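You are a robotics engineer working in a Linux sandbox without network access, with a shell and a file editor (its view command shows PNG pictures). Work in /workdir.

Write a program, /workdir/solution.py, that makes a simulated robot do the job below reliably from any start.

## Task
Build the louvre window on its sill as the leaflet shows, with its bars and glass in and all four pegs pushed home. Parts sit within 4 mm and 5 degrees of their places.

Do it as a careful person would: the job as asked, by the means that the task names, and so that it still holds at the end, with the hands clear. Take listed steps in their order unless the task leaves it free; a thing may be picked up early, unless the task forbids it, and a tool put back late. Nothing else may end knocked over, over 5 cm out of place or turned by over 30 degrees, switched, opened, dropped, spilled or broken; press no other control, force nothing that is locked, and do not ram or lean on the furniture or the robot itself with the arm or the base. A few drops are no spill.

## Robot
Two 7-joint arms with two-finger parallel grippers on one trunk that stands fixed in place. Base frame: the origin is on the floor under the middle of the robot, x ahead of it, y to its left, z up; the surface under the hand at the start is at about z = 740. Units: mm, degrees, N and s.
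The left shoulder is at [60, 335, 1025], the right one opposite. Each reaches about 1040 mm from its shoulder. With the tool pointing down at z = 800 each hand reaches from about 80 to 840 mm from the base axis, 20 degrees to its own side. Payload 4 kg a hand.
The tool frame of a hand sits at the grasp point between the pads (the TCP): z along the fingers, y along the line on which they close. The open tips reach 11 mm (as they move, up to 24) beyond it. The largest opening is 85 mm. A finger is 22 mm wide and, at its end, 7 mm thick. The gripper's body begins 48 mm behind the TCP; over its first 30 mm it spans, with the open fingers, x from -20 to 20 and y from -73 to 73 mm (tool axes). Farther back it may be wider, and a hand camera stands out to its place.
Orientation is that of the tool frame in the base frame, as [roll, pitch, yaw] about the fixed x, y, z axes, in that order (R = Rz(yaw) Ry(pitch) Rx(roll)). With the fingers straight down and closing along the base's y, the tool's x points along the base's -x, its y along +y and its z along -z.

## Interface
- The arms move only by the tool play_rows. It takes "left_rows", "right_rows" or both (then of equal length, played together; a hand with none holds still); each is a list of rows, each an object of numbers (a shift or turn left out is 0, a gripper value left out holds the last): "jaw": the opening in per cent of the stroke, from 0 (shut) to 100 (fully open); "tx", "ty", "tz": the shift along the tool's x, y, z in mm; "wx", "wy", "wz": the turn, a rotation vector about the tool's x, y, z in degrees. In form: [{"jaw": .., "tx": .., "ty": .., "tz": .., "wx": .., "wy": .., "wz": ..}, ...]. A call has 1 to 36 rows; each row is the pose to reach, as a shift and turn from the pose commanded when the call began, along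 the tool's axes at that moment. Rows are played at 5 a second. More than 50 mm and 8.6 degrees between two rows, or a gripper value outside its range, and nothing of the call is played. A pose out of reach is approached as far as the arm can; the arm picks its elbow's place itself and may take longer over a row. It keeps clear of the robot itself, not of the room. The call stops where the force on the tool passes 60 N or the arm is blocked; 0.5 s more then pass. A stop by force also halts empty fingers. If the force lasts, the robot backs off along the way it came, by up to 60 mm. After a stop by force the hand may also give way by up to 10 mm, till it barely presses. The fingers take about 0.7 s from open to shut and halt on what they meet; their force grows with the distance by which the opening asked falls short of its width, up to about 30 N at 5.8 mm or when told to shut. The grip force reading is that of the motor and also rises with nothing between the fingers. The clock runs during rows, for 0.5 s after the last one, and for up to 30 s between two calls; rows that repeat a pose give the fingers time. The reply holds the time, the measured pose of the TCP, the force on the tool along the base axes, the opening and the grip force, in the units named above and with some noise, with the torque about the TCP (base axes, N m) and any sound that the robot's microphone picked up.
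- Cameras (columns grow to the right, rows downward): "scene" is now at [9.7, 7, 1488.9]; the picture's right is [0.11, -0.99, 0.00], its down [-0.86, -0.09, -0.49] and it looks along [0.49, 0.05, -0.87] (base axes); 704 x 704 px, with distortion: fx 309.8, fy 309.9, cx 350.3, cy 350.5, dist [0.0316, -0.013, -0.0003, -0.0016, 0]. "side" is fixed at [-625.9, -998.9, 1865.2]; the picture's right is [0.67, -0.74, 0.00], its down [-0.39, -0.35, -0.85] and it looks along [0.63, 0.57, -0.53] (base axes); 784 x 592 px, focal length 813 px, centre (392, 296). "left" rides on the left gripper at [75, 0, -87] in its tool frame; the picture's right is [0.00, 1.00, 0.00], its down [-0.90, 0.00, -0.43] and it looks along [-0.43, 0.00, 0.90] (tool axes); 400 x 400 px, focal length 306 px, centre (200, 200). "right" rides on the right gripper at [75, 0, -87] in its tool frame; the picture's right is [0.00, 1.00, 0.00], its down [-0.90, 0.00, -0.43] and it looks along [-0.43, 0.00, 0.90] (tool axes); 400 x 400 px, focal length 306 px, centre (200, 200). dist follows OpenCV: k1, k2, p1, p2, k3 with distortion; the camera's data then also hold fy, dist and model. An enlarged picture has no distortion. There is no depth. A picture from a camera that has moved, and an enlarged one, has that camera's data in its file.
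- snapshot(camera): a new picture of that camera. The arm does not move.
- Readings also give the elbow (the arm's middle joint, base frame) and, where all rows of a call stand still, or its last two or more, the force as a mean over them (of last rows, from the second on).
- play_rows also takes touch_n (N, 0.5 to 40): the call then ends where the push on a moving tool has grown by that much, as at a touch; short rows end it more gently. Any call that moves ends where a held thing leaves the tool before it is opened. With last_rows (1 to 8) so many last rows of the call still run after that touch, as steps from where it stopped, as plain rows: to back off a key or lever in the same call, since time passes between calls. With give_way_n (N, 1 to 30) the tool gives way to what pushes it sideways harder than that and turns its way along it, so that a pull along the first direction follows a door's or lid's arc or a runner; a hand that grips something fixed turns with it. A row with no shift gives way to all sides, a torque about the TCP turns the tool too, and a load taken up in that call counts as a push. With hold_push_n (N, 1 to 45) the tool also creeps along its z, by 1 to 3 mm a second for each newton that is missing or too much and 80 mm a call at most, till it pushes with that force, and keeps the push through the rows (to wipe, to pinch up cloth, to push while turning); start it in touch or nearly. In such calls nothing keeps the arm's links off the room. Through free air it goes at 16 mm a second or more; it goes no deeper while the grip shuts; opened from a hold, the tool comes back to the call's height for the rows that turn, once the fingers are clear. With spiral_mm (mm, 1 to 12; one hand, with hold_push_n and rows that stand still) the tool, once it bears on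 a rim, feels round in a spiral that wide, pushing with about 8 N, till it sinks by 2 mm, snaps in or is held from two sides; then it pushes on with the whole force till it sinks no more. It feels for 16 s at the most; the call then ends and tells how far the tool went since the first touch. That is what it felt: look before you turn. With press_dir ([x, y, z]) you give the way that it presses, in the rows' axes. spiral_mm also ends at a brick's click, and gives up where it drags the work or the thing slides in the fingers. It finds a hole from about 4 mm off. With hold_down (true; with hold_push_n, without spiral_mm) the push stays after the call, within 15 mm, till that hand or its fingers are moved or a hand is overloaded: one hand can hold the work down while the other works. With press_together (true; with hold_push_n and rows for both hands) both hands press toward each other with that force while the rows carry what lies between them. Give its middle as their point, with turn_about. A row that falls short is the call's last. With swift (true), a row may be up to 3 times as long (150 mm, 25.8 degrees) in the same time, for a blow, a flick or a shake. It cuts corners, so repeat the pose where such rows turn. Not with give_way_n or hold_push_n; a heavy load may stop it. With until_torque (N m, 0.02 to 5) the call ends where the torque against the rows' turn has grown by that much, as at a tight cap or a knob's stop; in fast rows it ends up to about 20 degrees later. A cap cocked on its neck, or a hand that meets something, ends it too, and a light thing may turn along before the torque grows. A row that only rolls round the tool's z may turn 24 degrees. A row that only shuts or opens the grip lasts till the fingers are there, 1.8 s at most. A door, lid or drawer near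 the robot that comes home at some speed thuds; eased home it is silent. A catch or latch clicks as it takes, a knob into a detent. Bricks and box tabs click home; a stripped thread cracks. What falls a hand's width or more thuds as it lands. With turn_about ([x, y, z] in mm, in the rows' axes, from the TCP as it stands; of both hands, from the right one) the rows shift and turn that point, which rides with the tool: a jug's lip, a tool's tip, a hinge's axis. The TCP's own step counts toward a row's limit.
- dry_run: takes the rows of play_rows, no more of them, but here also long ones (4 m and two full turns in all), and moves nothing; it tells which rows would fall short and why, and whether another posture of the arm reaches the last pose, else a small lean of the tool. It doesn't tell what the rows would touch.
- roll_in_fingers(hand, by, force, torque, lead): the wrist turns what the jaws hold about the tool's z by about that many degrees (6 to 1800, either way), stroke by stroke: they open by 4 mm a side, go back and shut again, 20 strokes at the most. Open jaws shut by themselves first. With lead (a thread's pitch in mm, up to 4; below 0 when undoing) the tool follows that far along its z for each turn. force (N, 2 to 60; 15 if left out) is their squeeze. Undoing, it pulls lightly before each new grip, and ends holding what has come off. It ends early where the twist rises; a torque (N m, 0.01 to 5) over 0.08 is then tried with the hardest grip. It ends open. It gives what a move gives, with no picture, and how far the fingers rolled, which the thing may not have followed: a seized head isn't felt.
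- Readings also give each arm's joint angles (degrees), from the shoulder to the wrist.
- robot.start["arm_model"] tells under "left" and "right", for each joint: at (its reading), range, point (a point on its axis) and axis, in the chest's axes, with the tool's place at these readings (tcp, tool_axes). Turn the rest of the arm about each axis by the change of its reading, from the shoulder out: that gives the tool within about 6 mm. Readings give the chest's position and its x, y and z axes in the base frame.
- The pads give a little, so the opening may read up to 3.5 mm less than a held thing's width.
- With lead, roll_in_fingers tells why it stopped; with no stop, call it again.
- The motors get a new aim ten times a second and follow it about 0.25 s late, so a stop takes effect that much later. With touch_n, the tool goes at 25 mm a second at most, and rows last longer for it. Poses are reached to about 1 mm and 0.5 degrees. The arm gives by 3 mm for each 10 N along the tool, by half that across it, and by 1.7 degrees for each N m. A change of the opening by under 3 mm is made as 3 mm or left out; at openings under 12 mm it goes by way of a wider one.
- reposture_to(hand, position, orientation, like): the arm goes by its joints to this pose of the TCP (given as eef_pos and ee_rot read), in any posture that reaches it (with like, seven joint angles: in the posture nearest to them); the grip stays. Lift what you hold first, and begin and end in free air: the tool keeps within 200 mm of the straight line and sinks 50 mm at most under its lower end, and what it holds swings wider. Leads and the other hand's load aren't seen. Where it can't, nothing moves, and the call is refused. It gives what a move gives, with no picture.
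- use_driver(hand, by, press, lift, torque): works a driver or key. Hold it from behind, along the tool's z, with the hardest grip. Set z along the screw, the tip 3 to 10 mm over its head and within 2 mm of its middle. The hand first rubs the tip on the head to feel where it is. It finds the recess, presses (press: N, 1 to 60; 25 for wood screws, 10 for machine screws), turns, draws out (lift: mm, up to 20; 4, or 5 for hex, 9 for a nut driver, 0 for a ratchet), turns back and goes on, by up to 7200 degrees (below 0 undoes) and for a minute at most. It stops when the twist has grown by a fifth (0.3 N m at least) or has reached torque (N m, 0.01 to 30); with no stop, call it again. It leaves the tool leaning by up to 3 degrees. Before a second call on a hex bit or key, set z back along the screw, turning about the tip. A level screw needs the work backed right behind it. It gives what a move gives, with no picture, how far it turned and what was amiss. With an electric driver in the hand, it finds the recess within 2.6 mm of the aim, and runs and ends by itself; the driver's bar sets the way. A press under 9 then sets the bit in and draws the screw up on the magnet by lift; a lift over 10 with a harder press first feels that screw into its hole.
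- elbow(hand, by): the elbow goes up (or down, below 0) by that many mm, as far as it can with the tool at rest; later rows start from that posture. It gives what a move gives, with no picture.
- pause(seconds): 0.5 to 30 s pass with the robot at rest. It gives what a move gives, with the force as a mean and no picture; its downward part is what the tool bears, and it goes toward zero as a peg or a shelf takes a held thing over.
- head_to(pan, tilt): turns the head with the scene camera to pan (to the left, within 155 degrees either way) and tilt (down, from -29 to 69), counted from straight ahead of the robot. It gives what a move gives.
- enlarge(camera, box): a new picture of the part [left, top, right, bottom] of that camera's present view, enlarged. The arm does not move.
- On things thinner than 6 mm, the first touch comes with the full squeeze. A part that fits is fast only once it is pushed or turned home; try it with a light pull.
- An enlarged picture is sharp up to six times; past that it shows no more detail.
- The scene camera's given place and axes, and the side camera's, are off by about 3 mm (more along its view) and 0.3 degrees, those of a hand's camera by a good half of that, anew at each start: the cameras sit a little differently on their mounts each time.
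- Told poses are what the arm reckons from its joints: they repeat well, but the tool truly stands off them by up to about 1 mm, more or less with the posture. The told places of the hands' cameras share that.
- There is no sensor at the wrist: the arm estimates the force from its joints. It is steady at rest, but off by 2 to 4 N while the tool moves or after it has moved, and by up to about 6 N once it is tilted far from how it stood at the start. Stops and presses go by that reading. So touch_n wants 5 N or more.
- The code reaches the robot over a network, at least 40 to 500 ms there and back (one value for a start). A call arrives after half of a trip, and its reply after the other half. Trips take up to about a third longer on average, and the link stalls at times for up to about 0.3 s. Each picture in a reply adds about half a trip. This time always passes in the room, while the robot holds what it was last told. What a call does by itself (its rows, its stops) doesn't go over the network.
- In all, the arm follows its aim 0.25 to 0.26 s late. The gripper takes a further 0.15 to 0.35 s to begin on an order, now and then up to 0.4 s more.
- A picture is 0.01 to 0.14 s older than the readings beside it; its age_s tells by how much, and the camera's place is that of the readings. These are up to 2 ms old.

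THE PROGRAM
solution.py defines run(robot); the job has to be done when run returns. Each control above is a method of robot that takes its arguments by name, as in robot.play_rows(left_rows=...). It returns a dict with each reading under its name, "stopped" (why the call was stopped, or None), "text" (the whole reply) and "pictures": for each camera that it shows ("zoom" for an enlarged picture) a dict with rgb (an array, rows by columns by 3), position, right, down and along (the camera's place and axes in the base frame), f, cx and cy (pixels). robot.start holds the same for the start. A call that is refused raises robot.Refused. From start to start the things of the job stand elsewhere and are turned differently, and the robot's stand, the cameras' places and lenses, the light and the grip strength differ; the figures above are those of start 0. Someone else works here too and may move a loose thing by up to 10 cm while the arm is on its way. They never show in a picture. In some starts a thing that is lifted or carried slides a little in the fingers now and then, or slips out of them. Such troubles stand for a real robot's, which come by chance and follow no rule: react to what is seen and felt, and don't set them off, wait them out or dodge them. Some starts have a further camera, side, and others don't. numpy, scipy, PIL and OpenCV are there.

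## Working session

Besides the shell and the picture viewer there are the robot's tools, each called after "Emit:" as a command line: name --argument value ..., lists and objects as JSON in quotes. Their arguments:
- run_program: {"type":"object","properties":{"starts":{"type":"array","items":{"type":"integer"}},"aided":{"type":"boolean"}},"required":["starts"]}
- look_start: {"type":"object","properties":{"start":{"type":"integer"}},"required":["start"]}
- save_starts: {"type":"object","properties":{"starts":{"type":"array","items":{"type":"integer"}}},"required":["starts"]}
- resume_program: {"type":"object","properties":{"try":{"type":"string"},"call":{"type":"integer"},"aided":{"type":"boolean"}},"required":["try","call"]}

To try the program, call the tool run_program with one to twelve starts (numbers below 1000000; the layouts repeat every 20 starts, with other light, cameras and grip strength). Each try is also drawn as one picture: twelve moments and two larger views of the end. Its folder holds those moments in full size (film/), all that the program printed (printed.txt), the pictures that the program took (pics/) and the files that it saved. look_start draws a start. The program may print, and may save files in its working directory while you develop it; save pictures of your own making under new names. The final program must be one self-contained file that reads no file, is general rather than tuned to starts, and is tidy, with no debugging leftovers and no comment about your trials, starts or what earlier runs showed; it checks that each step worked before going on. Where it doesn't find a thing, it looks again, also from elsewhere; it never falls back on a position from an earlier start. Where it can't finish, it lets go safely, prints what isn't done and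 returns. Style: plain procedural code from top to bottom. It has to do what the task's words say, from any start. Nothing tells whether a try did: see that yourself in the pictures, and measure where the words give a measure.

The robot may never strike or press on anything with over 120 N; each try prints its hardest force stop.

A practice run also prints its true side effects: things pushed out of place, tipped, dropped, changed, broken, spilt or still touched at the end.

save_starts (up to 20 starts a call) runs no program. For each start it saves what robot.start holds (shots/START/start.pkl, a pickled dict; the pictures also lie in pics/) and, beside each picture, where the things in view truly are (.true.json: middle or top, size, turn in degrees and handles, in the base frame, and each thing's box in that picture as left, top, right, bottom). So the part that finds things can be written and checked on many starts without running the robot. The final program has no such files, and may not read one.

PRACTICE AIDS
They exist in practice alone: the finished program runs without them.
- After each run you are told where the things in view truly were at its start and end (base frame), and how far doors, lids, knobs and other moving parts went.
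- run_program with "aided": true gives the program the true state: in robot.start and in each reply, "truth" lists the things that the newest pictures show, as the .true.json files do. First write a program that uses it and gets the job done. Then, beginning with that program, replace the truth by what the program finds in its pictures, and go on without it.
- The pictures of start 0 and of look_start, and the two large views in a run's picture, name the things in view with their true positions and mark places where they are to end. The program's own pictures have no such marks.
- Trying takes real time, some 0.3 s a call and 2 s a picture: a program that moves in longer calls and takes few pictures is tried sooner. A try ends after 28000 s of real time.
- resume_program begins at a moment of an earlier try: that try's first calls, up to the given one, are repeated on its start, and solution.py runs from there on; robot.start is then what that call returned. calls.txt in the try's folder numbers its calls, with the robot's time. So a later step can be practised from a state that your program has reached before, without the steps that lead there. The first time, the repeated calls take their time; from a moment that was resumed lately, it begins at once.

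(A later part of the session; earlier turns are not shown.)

```bash
cd /workdir && cat dev/30_motion.py dev/40_find.py
```

```text
# ---------------------------------------------------------------- motion

def tool_pose(hand):
    pose = shift(*job["last"][hand + "_eef_pos"])
    pose[:3, :3] = Rotation.from_euler("xyz", job["last"][hand + "_ee_rot"], degrees=True).as_matrix()
    return pose


def finger_reach(opening):
    """How far the finger tips lie beyond the grasp point."""
    return 24 - 57 * (1 - np.sqrt(1 - (opening / 114 - 0.1) ** 2))


def call(control, **arguments):
    """Works a control of the robot, and makes sure that the hands still hold their parts."""
    reply = getattr(job["robot"], control)(**arguments)
    job["last"] = {**job["last"], **reply}
    for hand in HANDS:
        relocate(job[hand], tool_pose(hand))
        for part in contents(job[hand]):
            if reply[hand + "_width"] < job[hand]["width"] - 3:
                part.update(holder=None, astray=True)
                set_jaws(hand, job[hand]["width"] + 12)
                raise Trouble("the %s slipped out of the fingers" % part["name"])
    return reply


def path(start, poses, stride):
    """Even steps along straight legs through the poses, with a rest at each corner."""
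    steps = []
    for pose in poses:
        twist = between(start, pose)
        count = int(np.ceil(max(norm(twist[:3]) / stride, norm(twist[3:]) / 7.5)))
        steps += [start @ from_twist(twist * (i + 1) / count) for i in range(count)] + [pose]
        start = pose
    return steps


def as_row(start, end):
    return dict(zip(("tx", "ty", "tz", "wx", "wy", "wz"), map(float, between(start, end))))


def play(hand, start, steps, opening=None, **options):
    """Plays the steps as rows. Tells whether they ran to their end."""
    while steps:
        batch, steps = steps[:36], steps[36:]
        rows = [as_row(start, step) for step in batch]
        if opening is not None:
            rows = [{**row, "jaw": float(min(opening / 0.85, 100))} for row in rows]
        reply = call("play_rows", **{hand + "_rows": rows}, **options)
        if reply["stopped"]:
            call("pause", seconds=0.5)
        if reply["stopped"] or "out of reach" in reply["text"]:
            return False
        start = batch[-1]
    return True


def follow(hand, steps, opening=None):
    """Plays the steps through free air, going on past one that lies a little out of reach. Tells whether it got there."""
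    for _ in range(4):
        steps = path(tool_pose(hand), steps[:1], 45.0)[:-2] + steps
        done = play(hand, tool_pose(hand), steps, opening)
        misses = np.array([norm(between(step, tool_pose(hand))) for step in steps])
        job[hand]["trail"] += steps[:misses.argmin() + 1]
        if misses[-1] > 5: note("SHORT", hand, fmt(between(steps[-1], tool_pose(hand))), job["last"][hand + "_joint angles"], DBG["reply"]["text"].count("out of reach"))  #D
        if done or misses.min() > 45 or "out of reach" not in job["last"]["text"]:
            return done
        steps = steps[misses.argmin() + 2:] or steps[-1:]
    return False


def move(hand, *poses, stride=40.0, opening=None):
    """Moves the tool through free air, by way of the poses."""
    if max(strain(hand, pose) for pose in poses) > 12: note("STRAIN", hand, fmt([strain(hand, pose) for pose in poses]))  #D
    follow(hand, path(tool_pose(hand), poses, stride), opening)
    if norm(between(poses[-1], tool_pose(hand))) > 15:
        raise Trouble("the %s arm did not get where it was sent" % hand)


def settle(hand, goal, point=(0, 0, 0)):
    """Moves the tool to the goal nearby, and a point that rides with it exactly so."""
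    move(hand, goal, stride=10.0)
    for _ in range(2):
        miss = apply(goal, point) - apply(tool_pose(hand), point)
        if norm(miss) > 0.6:
            move(hand, shift(*miss) @ tool_pose(hand))


def feel(hand, goal, force, stride=2.0):
    """Moves the tool until it meets something. Tells whether it reached the goal first."""
    return play(hand, tool_pose(hand), path(tool_pose(hand), [goal], stride), touch_n=force)


def wiggle(hand, way, radius):
    """Moves the tool in small circles while it presses lightly along the way."""
    start = tool_pose(hand)
    way = way @ start[:3, :3]
    axes = Rotation.align_vectors([way], [UP])[0].as_matrix()
    circles = [(min(i, 24 - i, 3) / 3 * radius, i * np.pi / 6) for i in range(1, 25)]
    steps = [start @ shift(*axes @ (r * np.cos(angle), r * np.sin(angle), 0)) for r, angle in circles]
    play(hand, start, steps, hold_push_n=6, press_dir=way.tolist())


def press(way, distance, force):
    """Presses the right hand along the way until it stands firm about distance mm ahead, with that force at most.

    The left hand bears the push. The arms give under it, so after each step they are driven back
    toward their lines, and in the end they are eased off together. What sticks is rocked from side to side.
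    """
    def readings(name):
        return np.array([job["last"][hand + name] for hand in HANDS])

    def drive(steps, shares, rocking=0.0):
        aims[:] += steps
        shifts = np.multiply.outer(shares, steps)
        shifts[:, 1] += rocking
        rows = {hand + "_rows": [as_row(tools[i], shift(*step) @ tools[i]) for step in shifts[:, i]] for i, hand in enumerate(HANDS)}
        return not call("play_rows", **rows)["stopped"]

    tools, origins, unloaded = [tool_pose(hand) for hand in HANDS], readings("_eef_pos"), readings("_force")
    phase = np.arange(1, 13) * np.pi / 6
    figure = 5 * np.outer(np.sin(phase), np.cross(UP, way)) + 3 * np.outer(np.sin(2 * phase), UP)
    aims, before = np.zeros((2, 3)), 0.0
    for _ in range(50):
        gone, load = readings("_eef_pos") - origins, readings("_force") - unloaded
        depth = (gone[1] - gone[0]) @ way
        note("press", fmt(gone), fmt(aims - gone), fmt(load), job["last"]["left_ee_rot"], job["last"]["right_ee_rot"])  #D
        if norm(load).max() > force * (1 if depth < distance else 0.75) or norm(aims - gone).max() > 36 or depth > distance + 8:
            break
        across = 0.15 * load - 0.5 * gone
        along = [-1.5 * gone[0] @ way, 2.2 + np.clip(depth - before, 0, 2)]
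        stuck = depth - before < 0.7 and norm(load[1]) > 20
        before = depth
        if not drive(across + np.outer(along - across @ way, way), *((np.ones(12), figure) if stuck else ([0.7, 1],))):
            return
    drive(readings("_eef_pos") - origins - aims, np.r_[1:9, 8] / 8)
    note("eased", "%.1f of %.1f" % (depth, distance), fmt(readings("_eef_pos") - origins), fmt(readings("_force") - unloaded), job["last"]["right_joint angles"])  #D


def set_jaws(hand, opening):
    """Opens or shuts the fingers to that many mm, and gives their opening."""
    call("play_rows", **{hand + "_rows": [{"jaw": float(min(opening / 0.85, 100))}] * 2})
    return job["last"][hand + "_width"]


def raised(pose, by):
    return shift(z=by) @ pose


def backed(tool, by):
    """The tool's pose, drawn back upward in the plane between its fingers."""
    way = UP - tool[:3, 1] * tool[2, 1]
    return shift(*way * by / norm(way)) @ tool


def strain(hand, pose):
    """How far the arm would be stretched or folded beyond its easy reach."""
    reach = norm(apply(pose, (0, 0, -WRIST)) - SHOULDER[hand])
    return max(255 - reach, reach - 680, 0)


def aloft(hand, pose, height):
    """The tool's pose, raised to that height. Unless it bears a large part, it is tipped as its reach requires."""
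    pose = raised(pose, max(height - pose[2, 3], 0))
    if any(part["name"] != "peg" for part in contents(job[hand])):
        return pose
    tipped = [pose @ turn("y", angle) for angle in (0, 15, -15, 30, -30)]
    tipped += [shift(*pose[:3, 3]) @ turn("y", -angle) @ shift(*-pose[:3, 3]) @ pose for angle in (10, 20, 30)]
    tipped += [pose @ turn("y", angle) for angle in (45, -45)]
    return min(tipped, key=lambda tool: strain(hand, tool) + 999 * (tool[2, 2] > -0.45))


def wrist_turn(hand, tools, near=20.0):
    """About how far the last joint is turned at each pose of the tool, and the tool's spin that goes with that."""
    x, y, _ = (tools[..., :3, 3] - SHOULDER[hand]).T
    heading = np.degrees(np.arctan2(y, x))
    spin = np.degrees(np.arctan2(-tools[..., 1, 0] - tools[..., 0, 1], tools[..., 1, 1] - tools[..., 0, 0]))
    joint = (PARKED[6] - SIDE[hand] * (spin - heading) - near + 180) % 360 - 180 + near
    return joint, heading + SIDE[hand] * (PARKED[6] - joint)


def turning(hand, start, end):
    """Poses from start to end, which turn the hand the way round that its last joint can go."""
    spins = wrist_turn(hand, start, 10 + job["last"][hand + "_joint angles"][6] / 3.5)[1], wrist_turn(hand, end)[1]
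    ends = [np.r_[between(np.eye(4), pose @ inverse(pointing(0, spin))), spin] for pose, spin in zip((start, end), spins)]
    return [from_twist(step[:6]) @ pointing(0, step[6]) for step in np.linspace(*ends, 2 + int(np.ptp(spins) / 120))]


def route(hand, goal, height=CLEAR):
    """The poses that lead up and over everything on the table, to above the goal."""
    return turning(hand, aloft(hand, tool_pose(hand), height), aloft(hand, goal, height))


def travel(hand, goal, opening=None, height=CLEAR):
    twist = between(tool_pose(hand), goal)
    near = norm(tool_pose(hand)[:2, 3] - goal[:2, 3]) < 15 and norm(twist[3:]) < 10
    move(hand, *([] if near else route(hand, goal, height)), goal, opening=opening)


def can_follow(hand, poses):
    rows = [as_row(tool_pose(hand), pose) for pose in poses]
    text = job["robot"].dry_run(**{hand + "_rows": rows})["text"]
    if "short" in text: note("DRY", hand, len(rows), text[:300].replace("\n", " "))  #D
    return "short" not in text


def descend(hand, goal):
    """Comes down the last of the way to the goal, feeling for what may be in between."""
    if not feel(hand, goal, 10, stride=5.0):
        raise Trouble("something is in the way of the %s hand" % hand)


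def parking(hand):
    return shift(450, 410 * SIDE[hand], 1180) @ pointing(0, 30 * SIDE[hand])


def park():
    """Puts the empty hands out of the way, their elbows out of the head's view."""
    for hand, side in SIDE.items():
        if contents(job[hand]):
            continue
        goal = parking(hand)
        try:
            if norm(between(tool_pose(hand), goal)) > 10:
                travel(hand, goal)
        except Trouble:
            if tool_pose(hand)[2, 3] < CLEAR + 40:
                raise
        if np.abs(np.subtract(job["last"][hand + "_joint angles"], PARKED)).max() > 35:
            note("reposture", hand, job["last"][hand + "_joint angles"], job["last"][hand + "_elbow"])  #D
            try:
                call("reposture_to", hand=hand, position=goal[:3, 3].tolist(), orientation=[180.0, 0.0, side * -150.0], like=PARKED)
            except job["robot"].Refused as refusal:
                print("The %s arm keeps its posture: %s" % (hand, refusal))
            note("    ->", job["last"][hand + "_joint angles"], job["last"][hand + "_elbow"], pp(tool_pose(hand)))  #D

# ---------------------------------------------------------------- finding things

def spot(views, thing, span=(8, 8, 0, 0, 0, 3)):
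    """Fits a thing that stands on the table to the views. Tells whether it is there; if not, it keeps its pose."""
    before = thing["pose"]
    there = measure(views, thing, span, ON_TABLE) > 0.55
    note("spot", thing["name"], [v["id"] for v in views], pp(thing["pose"]), fmt(between(before, thing["pose"])), "%.2f" % support(views, thing))  #D
    if not there:
        draw(views, [thing])  #D
        relocate(thing, before)
    return there


def find(thing):
    """Searches the table round a thing with the head's camera and, failing that, with a free hand's."""
    span = (200, 170, 0, 0, 0, 45)
    park()
    region = [corners(thing) + (x, y, 0) for x in (-span[0], span[0]) for y in (-span[1], span[1])]
    if spot([look("scene", np.vstack(region))], thing, span):
        spot([look("scene", corners(thing), 30)], thing)
        return
    x, y = thing["pose"][:2, 3]
    hand, side = ("left", 1) if y > 0 else ("right", -1)
    for ahead in () if contents(job[hand]) else (0, -100, 100):
        travel(hand, shift(x + ahead - 100, y, 1170) @ pointing(0, 15 * side))
        if spot([look(hand)], thing, span):
            return
    raise Trouble("cannot find the " + thing["name"])


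def survey():
    """Finds the sill, the rail and the holders of the other parts, each on its side of the table."""
    sill = new_part("sill", beam_model(124, 370, 40, FRAME_X, (18.8, 28.8), 5.25, -15), shift(550, 30, TABLE + 40))
    rail = new_part("head rail", beam_model(58, 350, 32, 0, (19.6, 29.6), 6.4, -16), shift(450, 30, TABLE + 32))
    rack = new_part("bar rack", block_model(220, 80, 40), shift(520, -220, TABLE + 40))
    block = new_part("peg block", block_model(55, 128, 37), shift(520, -340, TABLE + 37))
    stand = new_part("jamb stand", block_model(220, 80, 40), shift(520, 300, TABLE + 40))
    crate = new_part("rack of glass", model([]), shift(550, 450, TABLE + 10))
    job.update(sill=sill, rail=rail, rack=rack, block=block, stand=stand)
    job["bars"] = [new_part("bar", bar_model(), shift(42 * k, 0, -32), rack) for k in range(-2, 3)]
    job["jambs"] = [new_part("jamb", jamb_model(side), shift(-60 * side), stand) for side in (1, -1)]
    job["blades"] = [new_part("glass blade", blade_model(), shift(0, y) @ turn("z", 90), crate) for y in (-36, 0, 36)]
    job["pegs"] = [new_part("peg", peg_model(), shift(-27.5, y, -14), block) for y in (-48, -16, 16, 48)]
    things = [sill, rail, rack, block, stand]
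    for thing in things:
        find(thing)
    calibrate(things)
    find(crate)


def calibrate(things):
    """Fits the cameras' mounts, so that all their views agree on the things on the table."""
    sill, rail = things[:2]
    for _ in range(3):
        close = []
        middle = (sill["pose"][:3, 3] + rail["pose"][:3, 3]) / 2
        for hand, side in (("right", -1), ("left", 1)):
            close.append(look(hand))
            for yaw, back, aside, lean in ((-15, 30, 80, 0), (15, 120, 0, 15), (75, 40, 30, 0)):
                move(hand, shift(middle[0] - back, middle[1] + side * aside, CLEAR) @ turn("z", side * yaw) @ pointing(lean))
                close.append(look(hand))
            park()
        far = [look("scene", np.vstack([corners(thing) for thing in group]), 30) for group in (things[:2], things[2:4], things[4:])]
        if fit_mounts(close, far, things):
            return
        for camera in ("scene",) + HANDS:
            job[camera]["mount"] = np.eye(4)
        for thing in things:
            find(thing)
    raise Trouble("the cameras do not agree on where the things are")


def fit_to_fingers(views):
    """Shifts a hand's camera on its mount until it shows the open fingers where they are."""
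    hand, found = views[0]["camera"], []
    fingers, told = {"model": fingers_model(), "pose": np.eye(4)}, job[hand]["on_tool"]
    for x, z in itertools.product((0, -2.5, 2.5), repeat=2):
        own = [{**view, "told": told, "pose": told @ job[hand]["mount"] @ shift(x, 0, z), "arms": []} for view in views]
        mount = fit(own, [(fingers, np.zeros(6))], 2.5, {hand: (3, 3, 3, 0, 0, 0)})[hand]
        found.append((support(own, fingers), mount))
        if found[-1][0] > 0.96:
            break
    job[hand]["mount"] = max(found, key=lambda result: result[0])[1]
    for view in views:
        view["pose"] = view["told"] @ job[hand]["mount"]


def fit_mounts(close, far, things):
    """Places the things by the hands' views, and the head's camera by the things. Tells whether the views then agree."""
    free = [(thing, ON_TABLE) for thing in things]
    for thing in things:
        search(close, thing, (25, 25, 0, 0, 0, 2))
    for reach in (5.0, 3.0, 2.0):
        for views in (close[:4], close[4:]):
            fit_to_fingers(views)
        for hand, mount in fit(close, free, reach, {hand: (0, 0, 0, 0.3, 0.3, 0.3) for hand in HANDS}).items():
            job[hand]["mount"] = mount
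    align(far[0], things[0], (25, 25, 0, 0, 0, 2))
    for view in far:
        view["pose"] = far[0]["pose"]
    for reach in (5.0, 2.0):
        mounts = fit(close + far, free, reach, {"scene": (3, 3, 6, 0.3, 0.3, 0.3)})
    agreement = [support(views, thing) for views in (close[:4], close[4:], far) for thing in things[:2]]
    job["scene"]["mount"] = mounts["scene"]
    for camera in ("scene",) + HANDS: note("mount", camera, pp(job[camera]["mount"]))  #D
    for thing in things: note(thing["name"], pp(thing["pose"]), fmt([support([v], thing) for v in close + far], 2))  #D
    note("agreement", fmt(agreement, 2))  #D
    return min(agreement) > 0.6


def window_corners():
    """The corners of the room that the window and its pegs take up."""
    return apply(job["sill"]["pose"], [(x, y, z) for x, z in ((62, 0), (-122, -40), (FRAME_X, 245)) for y in (-185, 185)])


def view_window():
    """A picture of the window with the arms out of the way; the sill and a head rail on it are fitted to it."""
    sill, rail = job["sill"], job["rail"]
    for _ in range(2):
        park()
        views = [look("scene", window_corners(), 20)]
        if spot(views, sill):
            if rail["home"]:
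                measure(views, rail, (4, 4, 2, 1, 1, 1), (2, 2, 0.3, 0.3, 0.3, 0.5))
            return views
        find(sill)
    raise Trouble("cannot see the sill")


def seat_of(part):
    """Where a part belongs, on the sill or the head rail as that stands now."""
    return part["beam"]["pose"] @ part["seat"]


def inspect(views, part):
    """Looks for a part in its seat, where it then counts as held by the sill. Tells whether it is home."""
    before, found = part["pose"], []
    for out, play in IN_SEAT[part["name"]]:
        part["pose"] = seat_of(part) @ shift(-out)
        found.append((measure_about(views, part, seat_of(part), play, np.array(play) / 2 + 0.3), part["pose"]))
        if found[-1][0] > 0.95:
            break
    seen, part["pose"] = max(found, key=lambda result: result[0])
    off = between(seat_of(part), part["pose"])
    note("inspect", part["name"], views[0]["id"], fmt(off), fmt([f[0] for f in found], 2), part["name"] == "bar" or "%.2f" % coloured(views[0], part)); draw(views, [job["sill"], part])  #D
    if seen > 0.6 and (part["name"] not in ("peg", "glass blade") or coloured(views[0], part) > 0.55):
        part.update(holder=job["sill"], astray=False, home=max(abs(off[0]), abs(off[1]) - 1, off[2]) < 2.5 and not part.get("loose"))
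    else:
        part.update(holder=None, astray=True, home=False, pose=before)
    return part["home"]


def find_rail():
    """Finds the head rail where it lies flat, on the table or on the stand of the jambs."""
    rail = job["rail"]
    height = rail["pose"][2, 3] - TABLE
    rail.update(pose=raised(level(rail["pose"]), (72 if height > 52 else 32) - height), astray=True)
    find(rail)
    rail["astray"] = False
```

```bash
cd /workdir && cat dev/50_handle.py
```

```text
# ---------------------------------------------------------------- handling parts

def held(hand):
    return contents(job[hand])[0]


def close_on(hand, part, width):
    """Shuts the fingers. Tells whether they have the part, which then counts as held."""
    note("grip", part["name"], fmt(job["last"][hand + "_force"]), job["last"][hand + "_joint angles"])  #D
    if abs(set_jaws(hand, 0) - width) > 3:
        note("WIDTH", job["last"][hand + "_width"])  #D
        return False
    part["holder"] = job[hand]
    job[hand].update(width=width, trail=[tool_pose(hand)])
    return True


def draw_out(hand, step):
    """Draws the held part out of the window by a step. If it is so fast that the window would come along, it is let go."""
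    start = tool_pose(hand)
    for _ in range(3):
        if feel(hand, shift(*step) @ start, 12, stride=3.0) and norm(job["last"][hand + "_force"]) < 15:
            job[hand]["trail"] = [pose for pose in job[hand]["trail"] if norm((pose - start)[:3, 3]) > norm(step)] + [tool_pose(hand)]
            return
        move(hand, start, stride=3.0)
        wiggle(hand, step / norm(step), 2)
    move(hand, start, stride=3.0)
    let_go(hand, job[hand]["width"] + 15)
    raise Trouble("a part is stuck in the window")


def pick(part, opening, hover, lift, roll=0):
    """Takes a part from above and lifts it, unless its hand has it already."""
    hand, grip, width = GRIPS[part["name"]]
    if part["holder"] is job[hand]:
        return
    grip = turn("x", roll) @ grip
    base = part["holder"] or part
    for _ in range(4):
        travel(hand, backed(part["pose"] @ grip, hover), opening)
        views = [look(hand, corners(base), 25)]
        if not spot(views, base):
            find(base)
            continue
        draw(views, [base] + contents(base))  #D
        goal = part["pose"] @ grip
        move(hand, backed(goal, 50))
        if feel(hand, goal, 10, stride=5.0) and close_on(hand, part, width):
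            if base is job["sill"]:
                draw_out(hand, lift * part["pose"][:3, 2])
            elif lift:
                move(hand, backed(tool_pose(hand), lift), stride=15.0)
            job[hand]["trail"] = [tool_pose(hand)]
            return
        set_jaws(hand, opening)
        move(hand, backed(tool_pose(hand), hover))
    part.update(holder=None, astray=True)
    raise Trouble("cannot get hold of the " + part["name"])


def tool_for(hand, goal):
    """The tool's pose that puts the held part at the goal."""
    return goal @ inverse(held(hand)["pose"]) @ tool_pose(hand)


def check_sill():
    """Makes sure that the sill and the jambs have stayed in their places, as far as the arms let them be seen."""
    sill = job["sill"]
    view = look("scene", window_corners(), 20)
    align(view, sill, (2, 2, 0, 0, 0, 0))
    note("check", view["id"], "%.2f" % support([view], sill, *job["jambs"]), len(outline(view, sill)), "%.2f" % support([view], sill))  #D
    if len(outline(view, sill)) > 80 and support([view], sill, *job["jambs"]) < 0.55:
        raise Trouble("the sill is not where it was")


def approach(hand, goal, opening=None, height=CLEAR):
    """Travels to a goal at the window, with a look at the sill before the hand comes down."""
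    move(hand, *route(hand, goal, height), opening=opening)
    check_sill()
    move(hand, goal)


def sight(hand, anchors, margin):
    """Measures the held part, which may have slid, against the parts that it is to meet.

    Gives how far it is from where it was thought to be, or None if it or they are not seen.
    """
    part, tool = held(hand), tool_pose(hand)
    before, points, found = part["pose"], corners(part), []
    views = [look(hand, points[points[:, 2] < points[:, 2].min() + 130], margin), look("scene", points, 70)]
    for view in views:
        align(view, anchors[0], (3, 3, 3, 0, 0, 0))
    fit(views, [(anchor, np.zeros(6)) for anchor in anchors], 1.5, {view["camera"]: LENS for view in views})
    for slide, span in ((0, (10, 3, 20, 1, 5, 1)), (25, (12, 3, 15, 1, 8, 1)), (0, (25, 3, 25, 2, 15, 2)), (20, (12, 4, 15, 12, 12, 2))):
        part["pose"] = backed(tool, -slide) @ inverse(tool) @ before
        found.append((measure_about(views, part, tool, span, np.array(IN_FINGERS) * (3 if found else 1)), part["pose"]))
        if found[-1][0] > 0.85:
            break
    seen, part["pose"] = max(found, key=lambda result: result[0])
    note("sight", [v["id"] for v in views], fmt(between(tool, part["pose"] @ inverse(before) @ tool)), "held", fmt([f[0] for f in found], 2), fmt([support([v], job[hand]) for v in views], 2), "anchors", fmt([support([v], a) for a in anchors for v in views], 2), [fmt(apply(v["pose"] @ inverse(v["told"] @ job[v["camera"]]["mount"]), points.mean(0)) - points.mean(0), 1) for v in views]); draw(views, [job[hand]] + anchors)  #D
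    if seen > 0.68 and support(views, anchors[0]) > 0.6:
        return norm(corners(part) - points).max()
    part["pose"] = before
    return None


def slide_in(hand, seat, way, force, short):
    """Pushes the held part along the way to its seat. Tells whether it got there, or less than short mm from it."""
    def left():
        note("in", fmt(between(seat, held(hand)["pose"]), 2), fmt(job["last"][hand + "_force"]))  #D
        return (seat - held(hand)["pose"])[:3, 3] @ way
    feel(hand, shift(*way * (left() + 4)) @ tool_pose(hand), force)
    return left() < short


def insert(hand, anchors, seat, entry, lead, force, gap, short=6.0):
    """Puts the held part into the seat, which is a pose on the first of the anchors.

    entry leads from the seat to where the part just meets the mouth, in the part's frame.
    lead is the point that goes in first. Before each go it is measured, gap mm from the mouth.
    """
    part, entry = held(hand), np.array(entry, float)
    out = entry / norm(entry)
    way = -seat[:3, :3] @ out
    for _ in range(5):
        move(hand, tool_for(hand, seat @ shift(*entry + gap * out)), stride=15.0)
        error = sight(hand, anchors, gap + 20)
        if error is None:
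            raise Trouble("the %s or its place is not to be seen where it should be" % part["name"])
        if error > 8:
            continue
        settle(hand, tool_for(hand, seat @ shift(*entry + 5 * out)), apply(inverse(tool_pose(hand)) @ part["pose"], lead))
        note("lined", fmt(apply(part["pose"], lead) - apply(seat @ shift(*entry + 5 * out), lead), 2), fmt(between(seat, part["pose"])[3:], 2), job["last"][hand + "_joint angles"])  #D
        if slide_in(hand, seat, way, force, short):
            return
        draw_out(hand, way * ((apply(seat, entry + gap * out) - part["pose"][:3, 3]) @ way))
    raise Trouble("the %s does not go in" % part["name"])


def let_go(hand, opening, back=60.0):
    """Opens the fingers and draws them back. The part is astray until it has been seen again."""
    held(hand).update(holder=None, astray=True)
    set_jaws(hand, opening)
    move(hand, backed(tool_pose(hand), back), stride=15.0)


def retrace(hand):
    """Carries the held part back along the way it came, to just over where it was taken."""
    trail = job[hand]["trail"][::-1]
    follow(hand, [step for pose, after in zip([tool_pose(hand)] + trail, trail) for step in path(pose, [after], 45.0)[:-1]] + trail[-1:])
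    job[hand]["trail"] = [tool_pose(hand)]


def put_down(hand):
    """Lowers the held part until it rests on something, and lets go."""
    feel(hand, raised(tool_pose(hand), TABLE - 8 - corners(held(hand))[:, 2].min()), 8, stride=3.0)
    let_go(hand, job[hand]["width"] + 15)
```

```bash
cd /workdir && cat dev/60_steps.py
```

```text
# ---------------------------------------------------------------- bars, jambs and glass

def bar_seat(hole):
    """A bar's place on the sill, turned so that the right hand reaches it at ease."""
    seat = shift(BAR_X, hole * BAR_PITCH, -BAR_DEPTH)
    heading = np.degrees(np.arctan2(*(apply(job["sill"]["pose"], seat[:3, 3]) - SHOULDER["right"])[1::-1]))
    return seat @ turn("z", (heading - yaw_of(job["sill"]["pose"])) / 2 - 10)


def lean_back(bar):
    """Leans a bar that the right hand has in its hole away from the robot, where it stays. Upright, it would not."""
    foot = job["sill"]["pose"] @ shift(*bar["seat"][:3, 3])
    goal = foot @ turn("y", np.degrees(BAR_SWAY / BAR_LENGTH)) @ inverse(foot) @ seat_of(bar)
    step = (goal - bar["pose"])[:2] @ BAR_TOP
    settle("right", shift(*step) @ tool_pose("right"))
    call("play_rows", right_rows=[{"jaw": 13.5 / 0.85}] * 4)


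def put_bar(bar):
    hand = "right"
    pick(bar, opening=30, hover=60, lift=72)
    move(hand, tool_for(hand, raised(seat_of(bar), BAR_DEPTH + 39)))
    insert(hand, [job["sill"]], seat_of(bar), (0, 0, BAR_DEPTH), (0, 0, 0), 9, gap=39)
    lean_back(bar)
    let_go(hand, 30, 45)


def put_jamb(jamb):
    hand, sill = "left", job["sill"]
    pick(jamb, opening=55, hover=60, lift=56)
    x, y, _ = apply(inverse(sill["pose"]), jamb["pose"][:3, 3])
    way = [(min(x, -125), y), (-125, jamb["seat"][1, 3]), jamb["seat"][:2, 3]]
    move(hand, *[tool_for(hand, sill["pose"] @ shift(x, y, TENON + 26)) for x, y in way], stride=14.0)
    insert(hand, [sill], seat_of(jamb), (0, 0, TENON), (0, 0, -TENON), 12, gap=26)
    let_go(hand, 55)


def put_blade(blade):
    hand = "left"
    pick(blade, opening=24, hover=170, lift=90)
    approach(hand, tool_for(hand, seat_of(blade) @ shift(z=125)), height=1110)
    insert(hand, [job["sill"], *job["jambs"]], seat_of(blade), (0, 0, CLIP_DEPTH + 8), (0, 0, 0), 8, gap=28)
    let_go(hand, 16, 70)


# ---------------------------------------------------------------- the head rail

def bar_leans():
    """How far the top of each bar is off its hole, as seen from the head and, across that, from the right hand."""
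    sill, views = job["sill"], view_window()
    for y in (-150, -60):
        travel("right", shift(*apply(sill["pose"], (-50, y, 315))) @ turn("z", 45) @ pointing(15), opening=85)
        views.append(look("right"))
    for bar in job["bars"]:
        bar["pose"] = seat_of(bar)
        measure(views, bar, (0, 0, 0, 1.8, 1.8, 0), (0.3, 0.3, 0.3, 1.2, 1.2, 0))
    draw(views, job["bars"] + [sill])  #D
    return np.array([(inverse(sill["pose"]) @ bar["pose"] - bar["seat"])[:2] @ BAR_TOP for bar in job["bars"]])


def gather_bars():
    """Makes the bars all lean alike, so that the holes of the head rail can meet them. Gives how far their tops are off."""
    hand = "right"
    for _ in range(8):
        leans = bar_leans()
        note("LEANS", *map(fmt, leans))  #D
        middle = (leans.min(0) + leans.max(0)) / 2
        if norm(leans - middle).max() < 2:
            return middle
        for bar, lean in zip(job["bars"], leans):
            if norm(lean - (BAR_SWAY + 0.5, 0)) > 1.5:
                grip = shift(*(bar["pose"] - seat_of(bar))[:3] @ BAR_TOP) @ seat_of(bar) @ shift(-5, 0, BAR_LENGTH + 4) @ pointing(22)
                travel(hand, backed(grip, 30), 24, height=1045)
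                settle(hand, grip)
                set_jaws(hand, 0)
                lean_back(bar)
                set_jaws(hand, 24)
                move(hand, backed(tool_pose(hand), 30), stride=15.0)
    raise Trouble("the bars do not stand in line")


def pick_rail():
    pick(job["rail"], opening=85, hover=150, lift=45)


def set_rail_aside():
    """Lays the head rail on the empty stand of the jambs. From the table it is carried low, round the window."""
    hand, rail, stand = "left", job["rail"], job["stand"]
    low = not rail["holder"]
    height = 870 if low else 1100
    if rail["holder"] is not job[hand]:
        find(stand)
        pick_rail()
    if low:
        ahead, along = job["sill"]["pose"][:3, :2].T
        start = aloft(hand, tool_pose(hand), height)
        move(hand, start, shift(*along * (along @ (stand["pose"] - rail["pose"])[:3, 3]) - 20 * ahead) @ start, stride=25.0)
    travel(hand, tool_for(hand, shift(*apply(stand["pose"], (0, 0, 32 + 20))) @ turn("z", -90)), height=height)
    put_down(hand)
    find_rail()


def clear_rail():
    """Moves the head rail if it lies in the way of the sill's pegs."""
    rail = job["rail"]
    for _ in range(3):
        if not rail["holder"]:
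            find_rail()
            x, y, _ = apply(inverse(job["sill"]["pose"]), corners(rail)).T
            if x.max() < -62 - PEG_ROOM or y.mean() > 220:
                return
        set_rail_aside()
    raise Trouble("the head rail lies in the way of the pegs")


def put_rail(rail):
    hand, sill = "left", job["sill"]
    if rail["holder"]:
        set_rail_aside()
    lean = gather_bars()
    find_rail()
    pick_rail()
    seat = seat_of(rail)
    travel(hand, tool_for(hand, raised(seat, TENON + 25)), height=1100)
    insert(hand, [sill, *job["jambs"]], raised(seat, 22), (0, 0, TENON - 22), (0, 0, -32), 8, gap=25, short=0)
    # The jambs have as much play as the bars, so the rail can go to meet those while it is on the tenons.
    over_bars = seat @ shift(*0.85 * lean)
    settle(hand, tool_for(hand, raised(over_bars, 18)))
    if not slide_in(hand, over_bars, -UP, 8, short=4):
        draw_out(hand, 45 * UP)
        raise Trouble("the head rail rests on a bar")
    move(hand, shift(*(seat - over_bars)[:2, 3], 1) @ tool_pose(hand), stride=2.0)
    slide_in(hand, seat, -UP, 8, short=4)
    let_go(hand, 85, 40)


# ---------------------------------------------------------------- pegs

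def peg_grip(roll=0):
    return turn("x", roll) @ GRIPS["peg"][1]


def gap_to_rack(points):
    pose, half = solids_of(job["rack"])[0]
    return (np.abs(apply(inverse(pose), points)) - half)[:, :2].max(1).min()


def next_peg():
    """An end peg of the block, with the roll of the grip, away from the other pegs, that the arm needs for it."""
    pegs = contents(job["block"])
    if not pegs: return job["pegs"][0]  #D

    def cost(choice):
        peg, roll = choice
        fingers = apply(peg["pose"] @ peg_grip(roll), [(x, y, z) for x in (-11, 11) for y in (-21, 21) for z in (-5, 24)])
        drawn = peg["pose"] @ shift(-PEG_SHAFT - 6) @ peg_grip(roll)
        return strain("right", drawn) + 20 * max(-gap_to_rack(fingers), 0)
    peg, roll = min([(pegs[0 if roll >= 0 else -1], roll) for roll in ROLLS], key=cost)
    peg["roll"] = roll
    return peg


def room_for_pegs(pegs):
    """The least shift of the peg block that lets the fingers draw each peg out past the bar rack."""
    sweep = [(x, y, 0) for x in range(-88, 1, 4) for y in (-21, 0, 21)]
    points = np.vstack([corners(job["block"])] + [apply(peg["pose"], sweep) for peg in pegs])
    steps = sorted(((x, y, 0) for x in range(-44, 45, 2) for y in range(-44, 1, 2)), key=np.linalg.norm)
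    return next((step for step in steps if gap_to_rack(points + step) > 1), (0, 0, 0))


def fetch_peg(peg):
    """Draws a peg out of the block."""
    hand, block = "right", job["block"]
    pick(peg, opening=22, hover=100, lift=0, roll=peg["roll"])
    aside = shift(*room_for_pegs([peg] + contents(block)))
    note("aside", fmt(aside[:3, 3]), "roll", peg["roll"])  #D
    relocate(block, aside @ block["pose"])
    move(hand, aside @ tool_pose(hand), tool_for(hand, aside @ peg["pose"] @ shift(-PEG_SHAFT - 6)), stride=6.0)
    peg["pose"] = peg["pose"] @ turn("x", peg["roll"])
    job[hand]["trail"] = [tool_pose(hand)]


def rolled(hand, axis, tool, liked=0):
    """The turn about a peg's axis that lets the arm reach a tool pose, which is given in the peg's frame."""
    return turn("x", min(ROLLS, key=lambda roll: strain(hand, axis @ turn("x", roll) @ tool) + abs(roll - liked) / 100))


def back_beam(peg):
    """Sets the shut left fingers against the back of the beam, in line with the peg."""
    seat = seat_of(peg)
    tool = shift(11.5 - 2 * peg["seat"][0, 3], 0, -3) @ pointing(0, 90) @ shift(z=-24)
    goal = seat @ rolled("left", seat, tool) @ tool
    behind = shift(*7 * seat[:3, 0]) @ goal
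    approach("left", raised(behind, 30), opening=0)
    descend("left", behind)
    feel("left", goal, 6, stride=1.0)
    note("backed", fmt(apply(inverse(seat) @ tool_pose("left"), (0, 0, 24)) + (2 * peg["seat"][0, 3], 0, 0)), fmt(job["last"]["left_force"]), job["last"]["left_joint angles"], job["last"]["left_elbow"])  #D


def hands_off(peg):
    """Takes both hands away along the peg's axis, the right one upward as well."""
    way = seat_of(peg)[:3, 0]
    move("left", shift(*8 * way) @ tool_pose("left"), stride=5.0)
    move("right", shift(*-12 * way) @ tool_pose("right"), shift(*40 * UP - 40 * way) @ tool_pose("right"), stride=10.0)


def start_peg(peg):
    """Sets a peg into its hole, and wedges it there as far as the grip bears."""
    hand = "right"
    if peg["holder"] is job["block"]:
        fetch_peg(peg)
    seat = seat_of(peg)
    start = seat @ rolled(hand, seat @ shift(-PEG_SHAFT - 20), peg_grip()) @ shift(30 - PEG_SHAFT)
    goal = tool_for(hand, start @ shift(-50))
    beside = tool_for(hand, seat @ shift(-70, -230 - peg["seat"][1, 3], 50))
    travel(hand, beside, height=max(tool_pose(hand)[2, 3], beside[2, 3]))
    check_sill()
    move(hand, raised(goal, 50 if peg["beam"] is job["sill"] else 0), goal)
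    back_beam(peg)
    insert(hand, [peg["beam"]], start, (-30, 0, 0), (PEG_SHAFT, 0, 0), 8, gap=20, short=25.5)
    press(seat[:3, 0], 0, 18)
    peg.update(holder=None, astray=True, loose=True)
    set_jaws(hand, 24)


def push_peg(peg):
    """Pushes a peg home with the edge of the shut right fingertips, held so that the wrist bears little of it."""
    hand, seat = "right", seat_of(peg)
    proud = -between(seat, peg["pose"])[0]
    lean, low = (20, 4) if peg["beam"] is job["sill"] else (55, 1)
    tool = shift(-proud - PEG_HEAD - 14, 0, -low) @ pointing(lean) @ shift(11, 0, -24)
    ready = seat @ rolled(hand, seat, tool, 19 if peg["seat"][1, 3] > 0 else 0) @ tool
    approach(hand, raised(ready, 35), opening=0)
    back_beam(peg)
    descend(hand, ready)
    settle(hand, shift(*8 * seat[:3, 0]) @ ready)
    press(seat[:3, 0], proud + 6, 44)
    peg["loose"] = False


def put_peg(peg):
    if peg["beam"] is job["sill"]:
        clear_rail()
    if peg["holder"] is job["sill"]:
        push_peg(peg)
    else:
        start_peg(peg)
    hands_off(peg)
```

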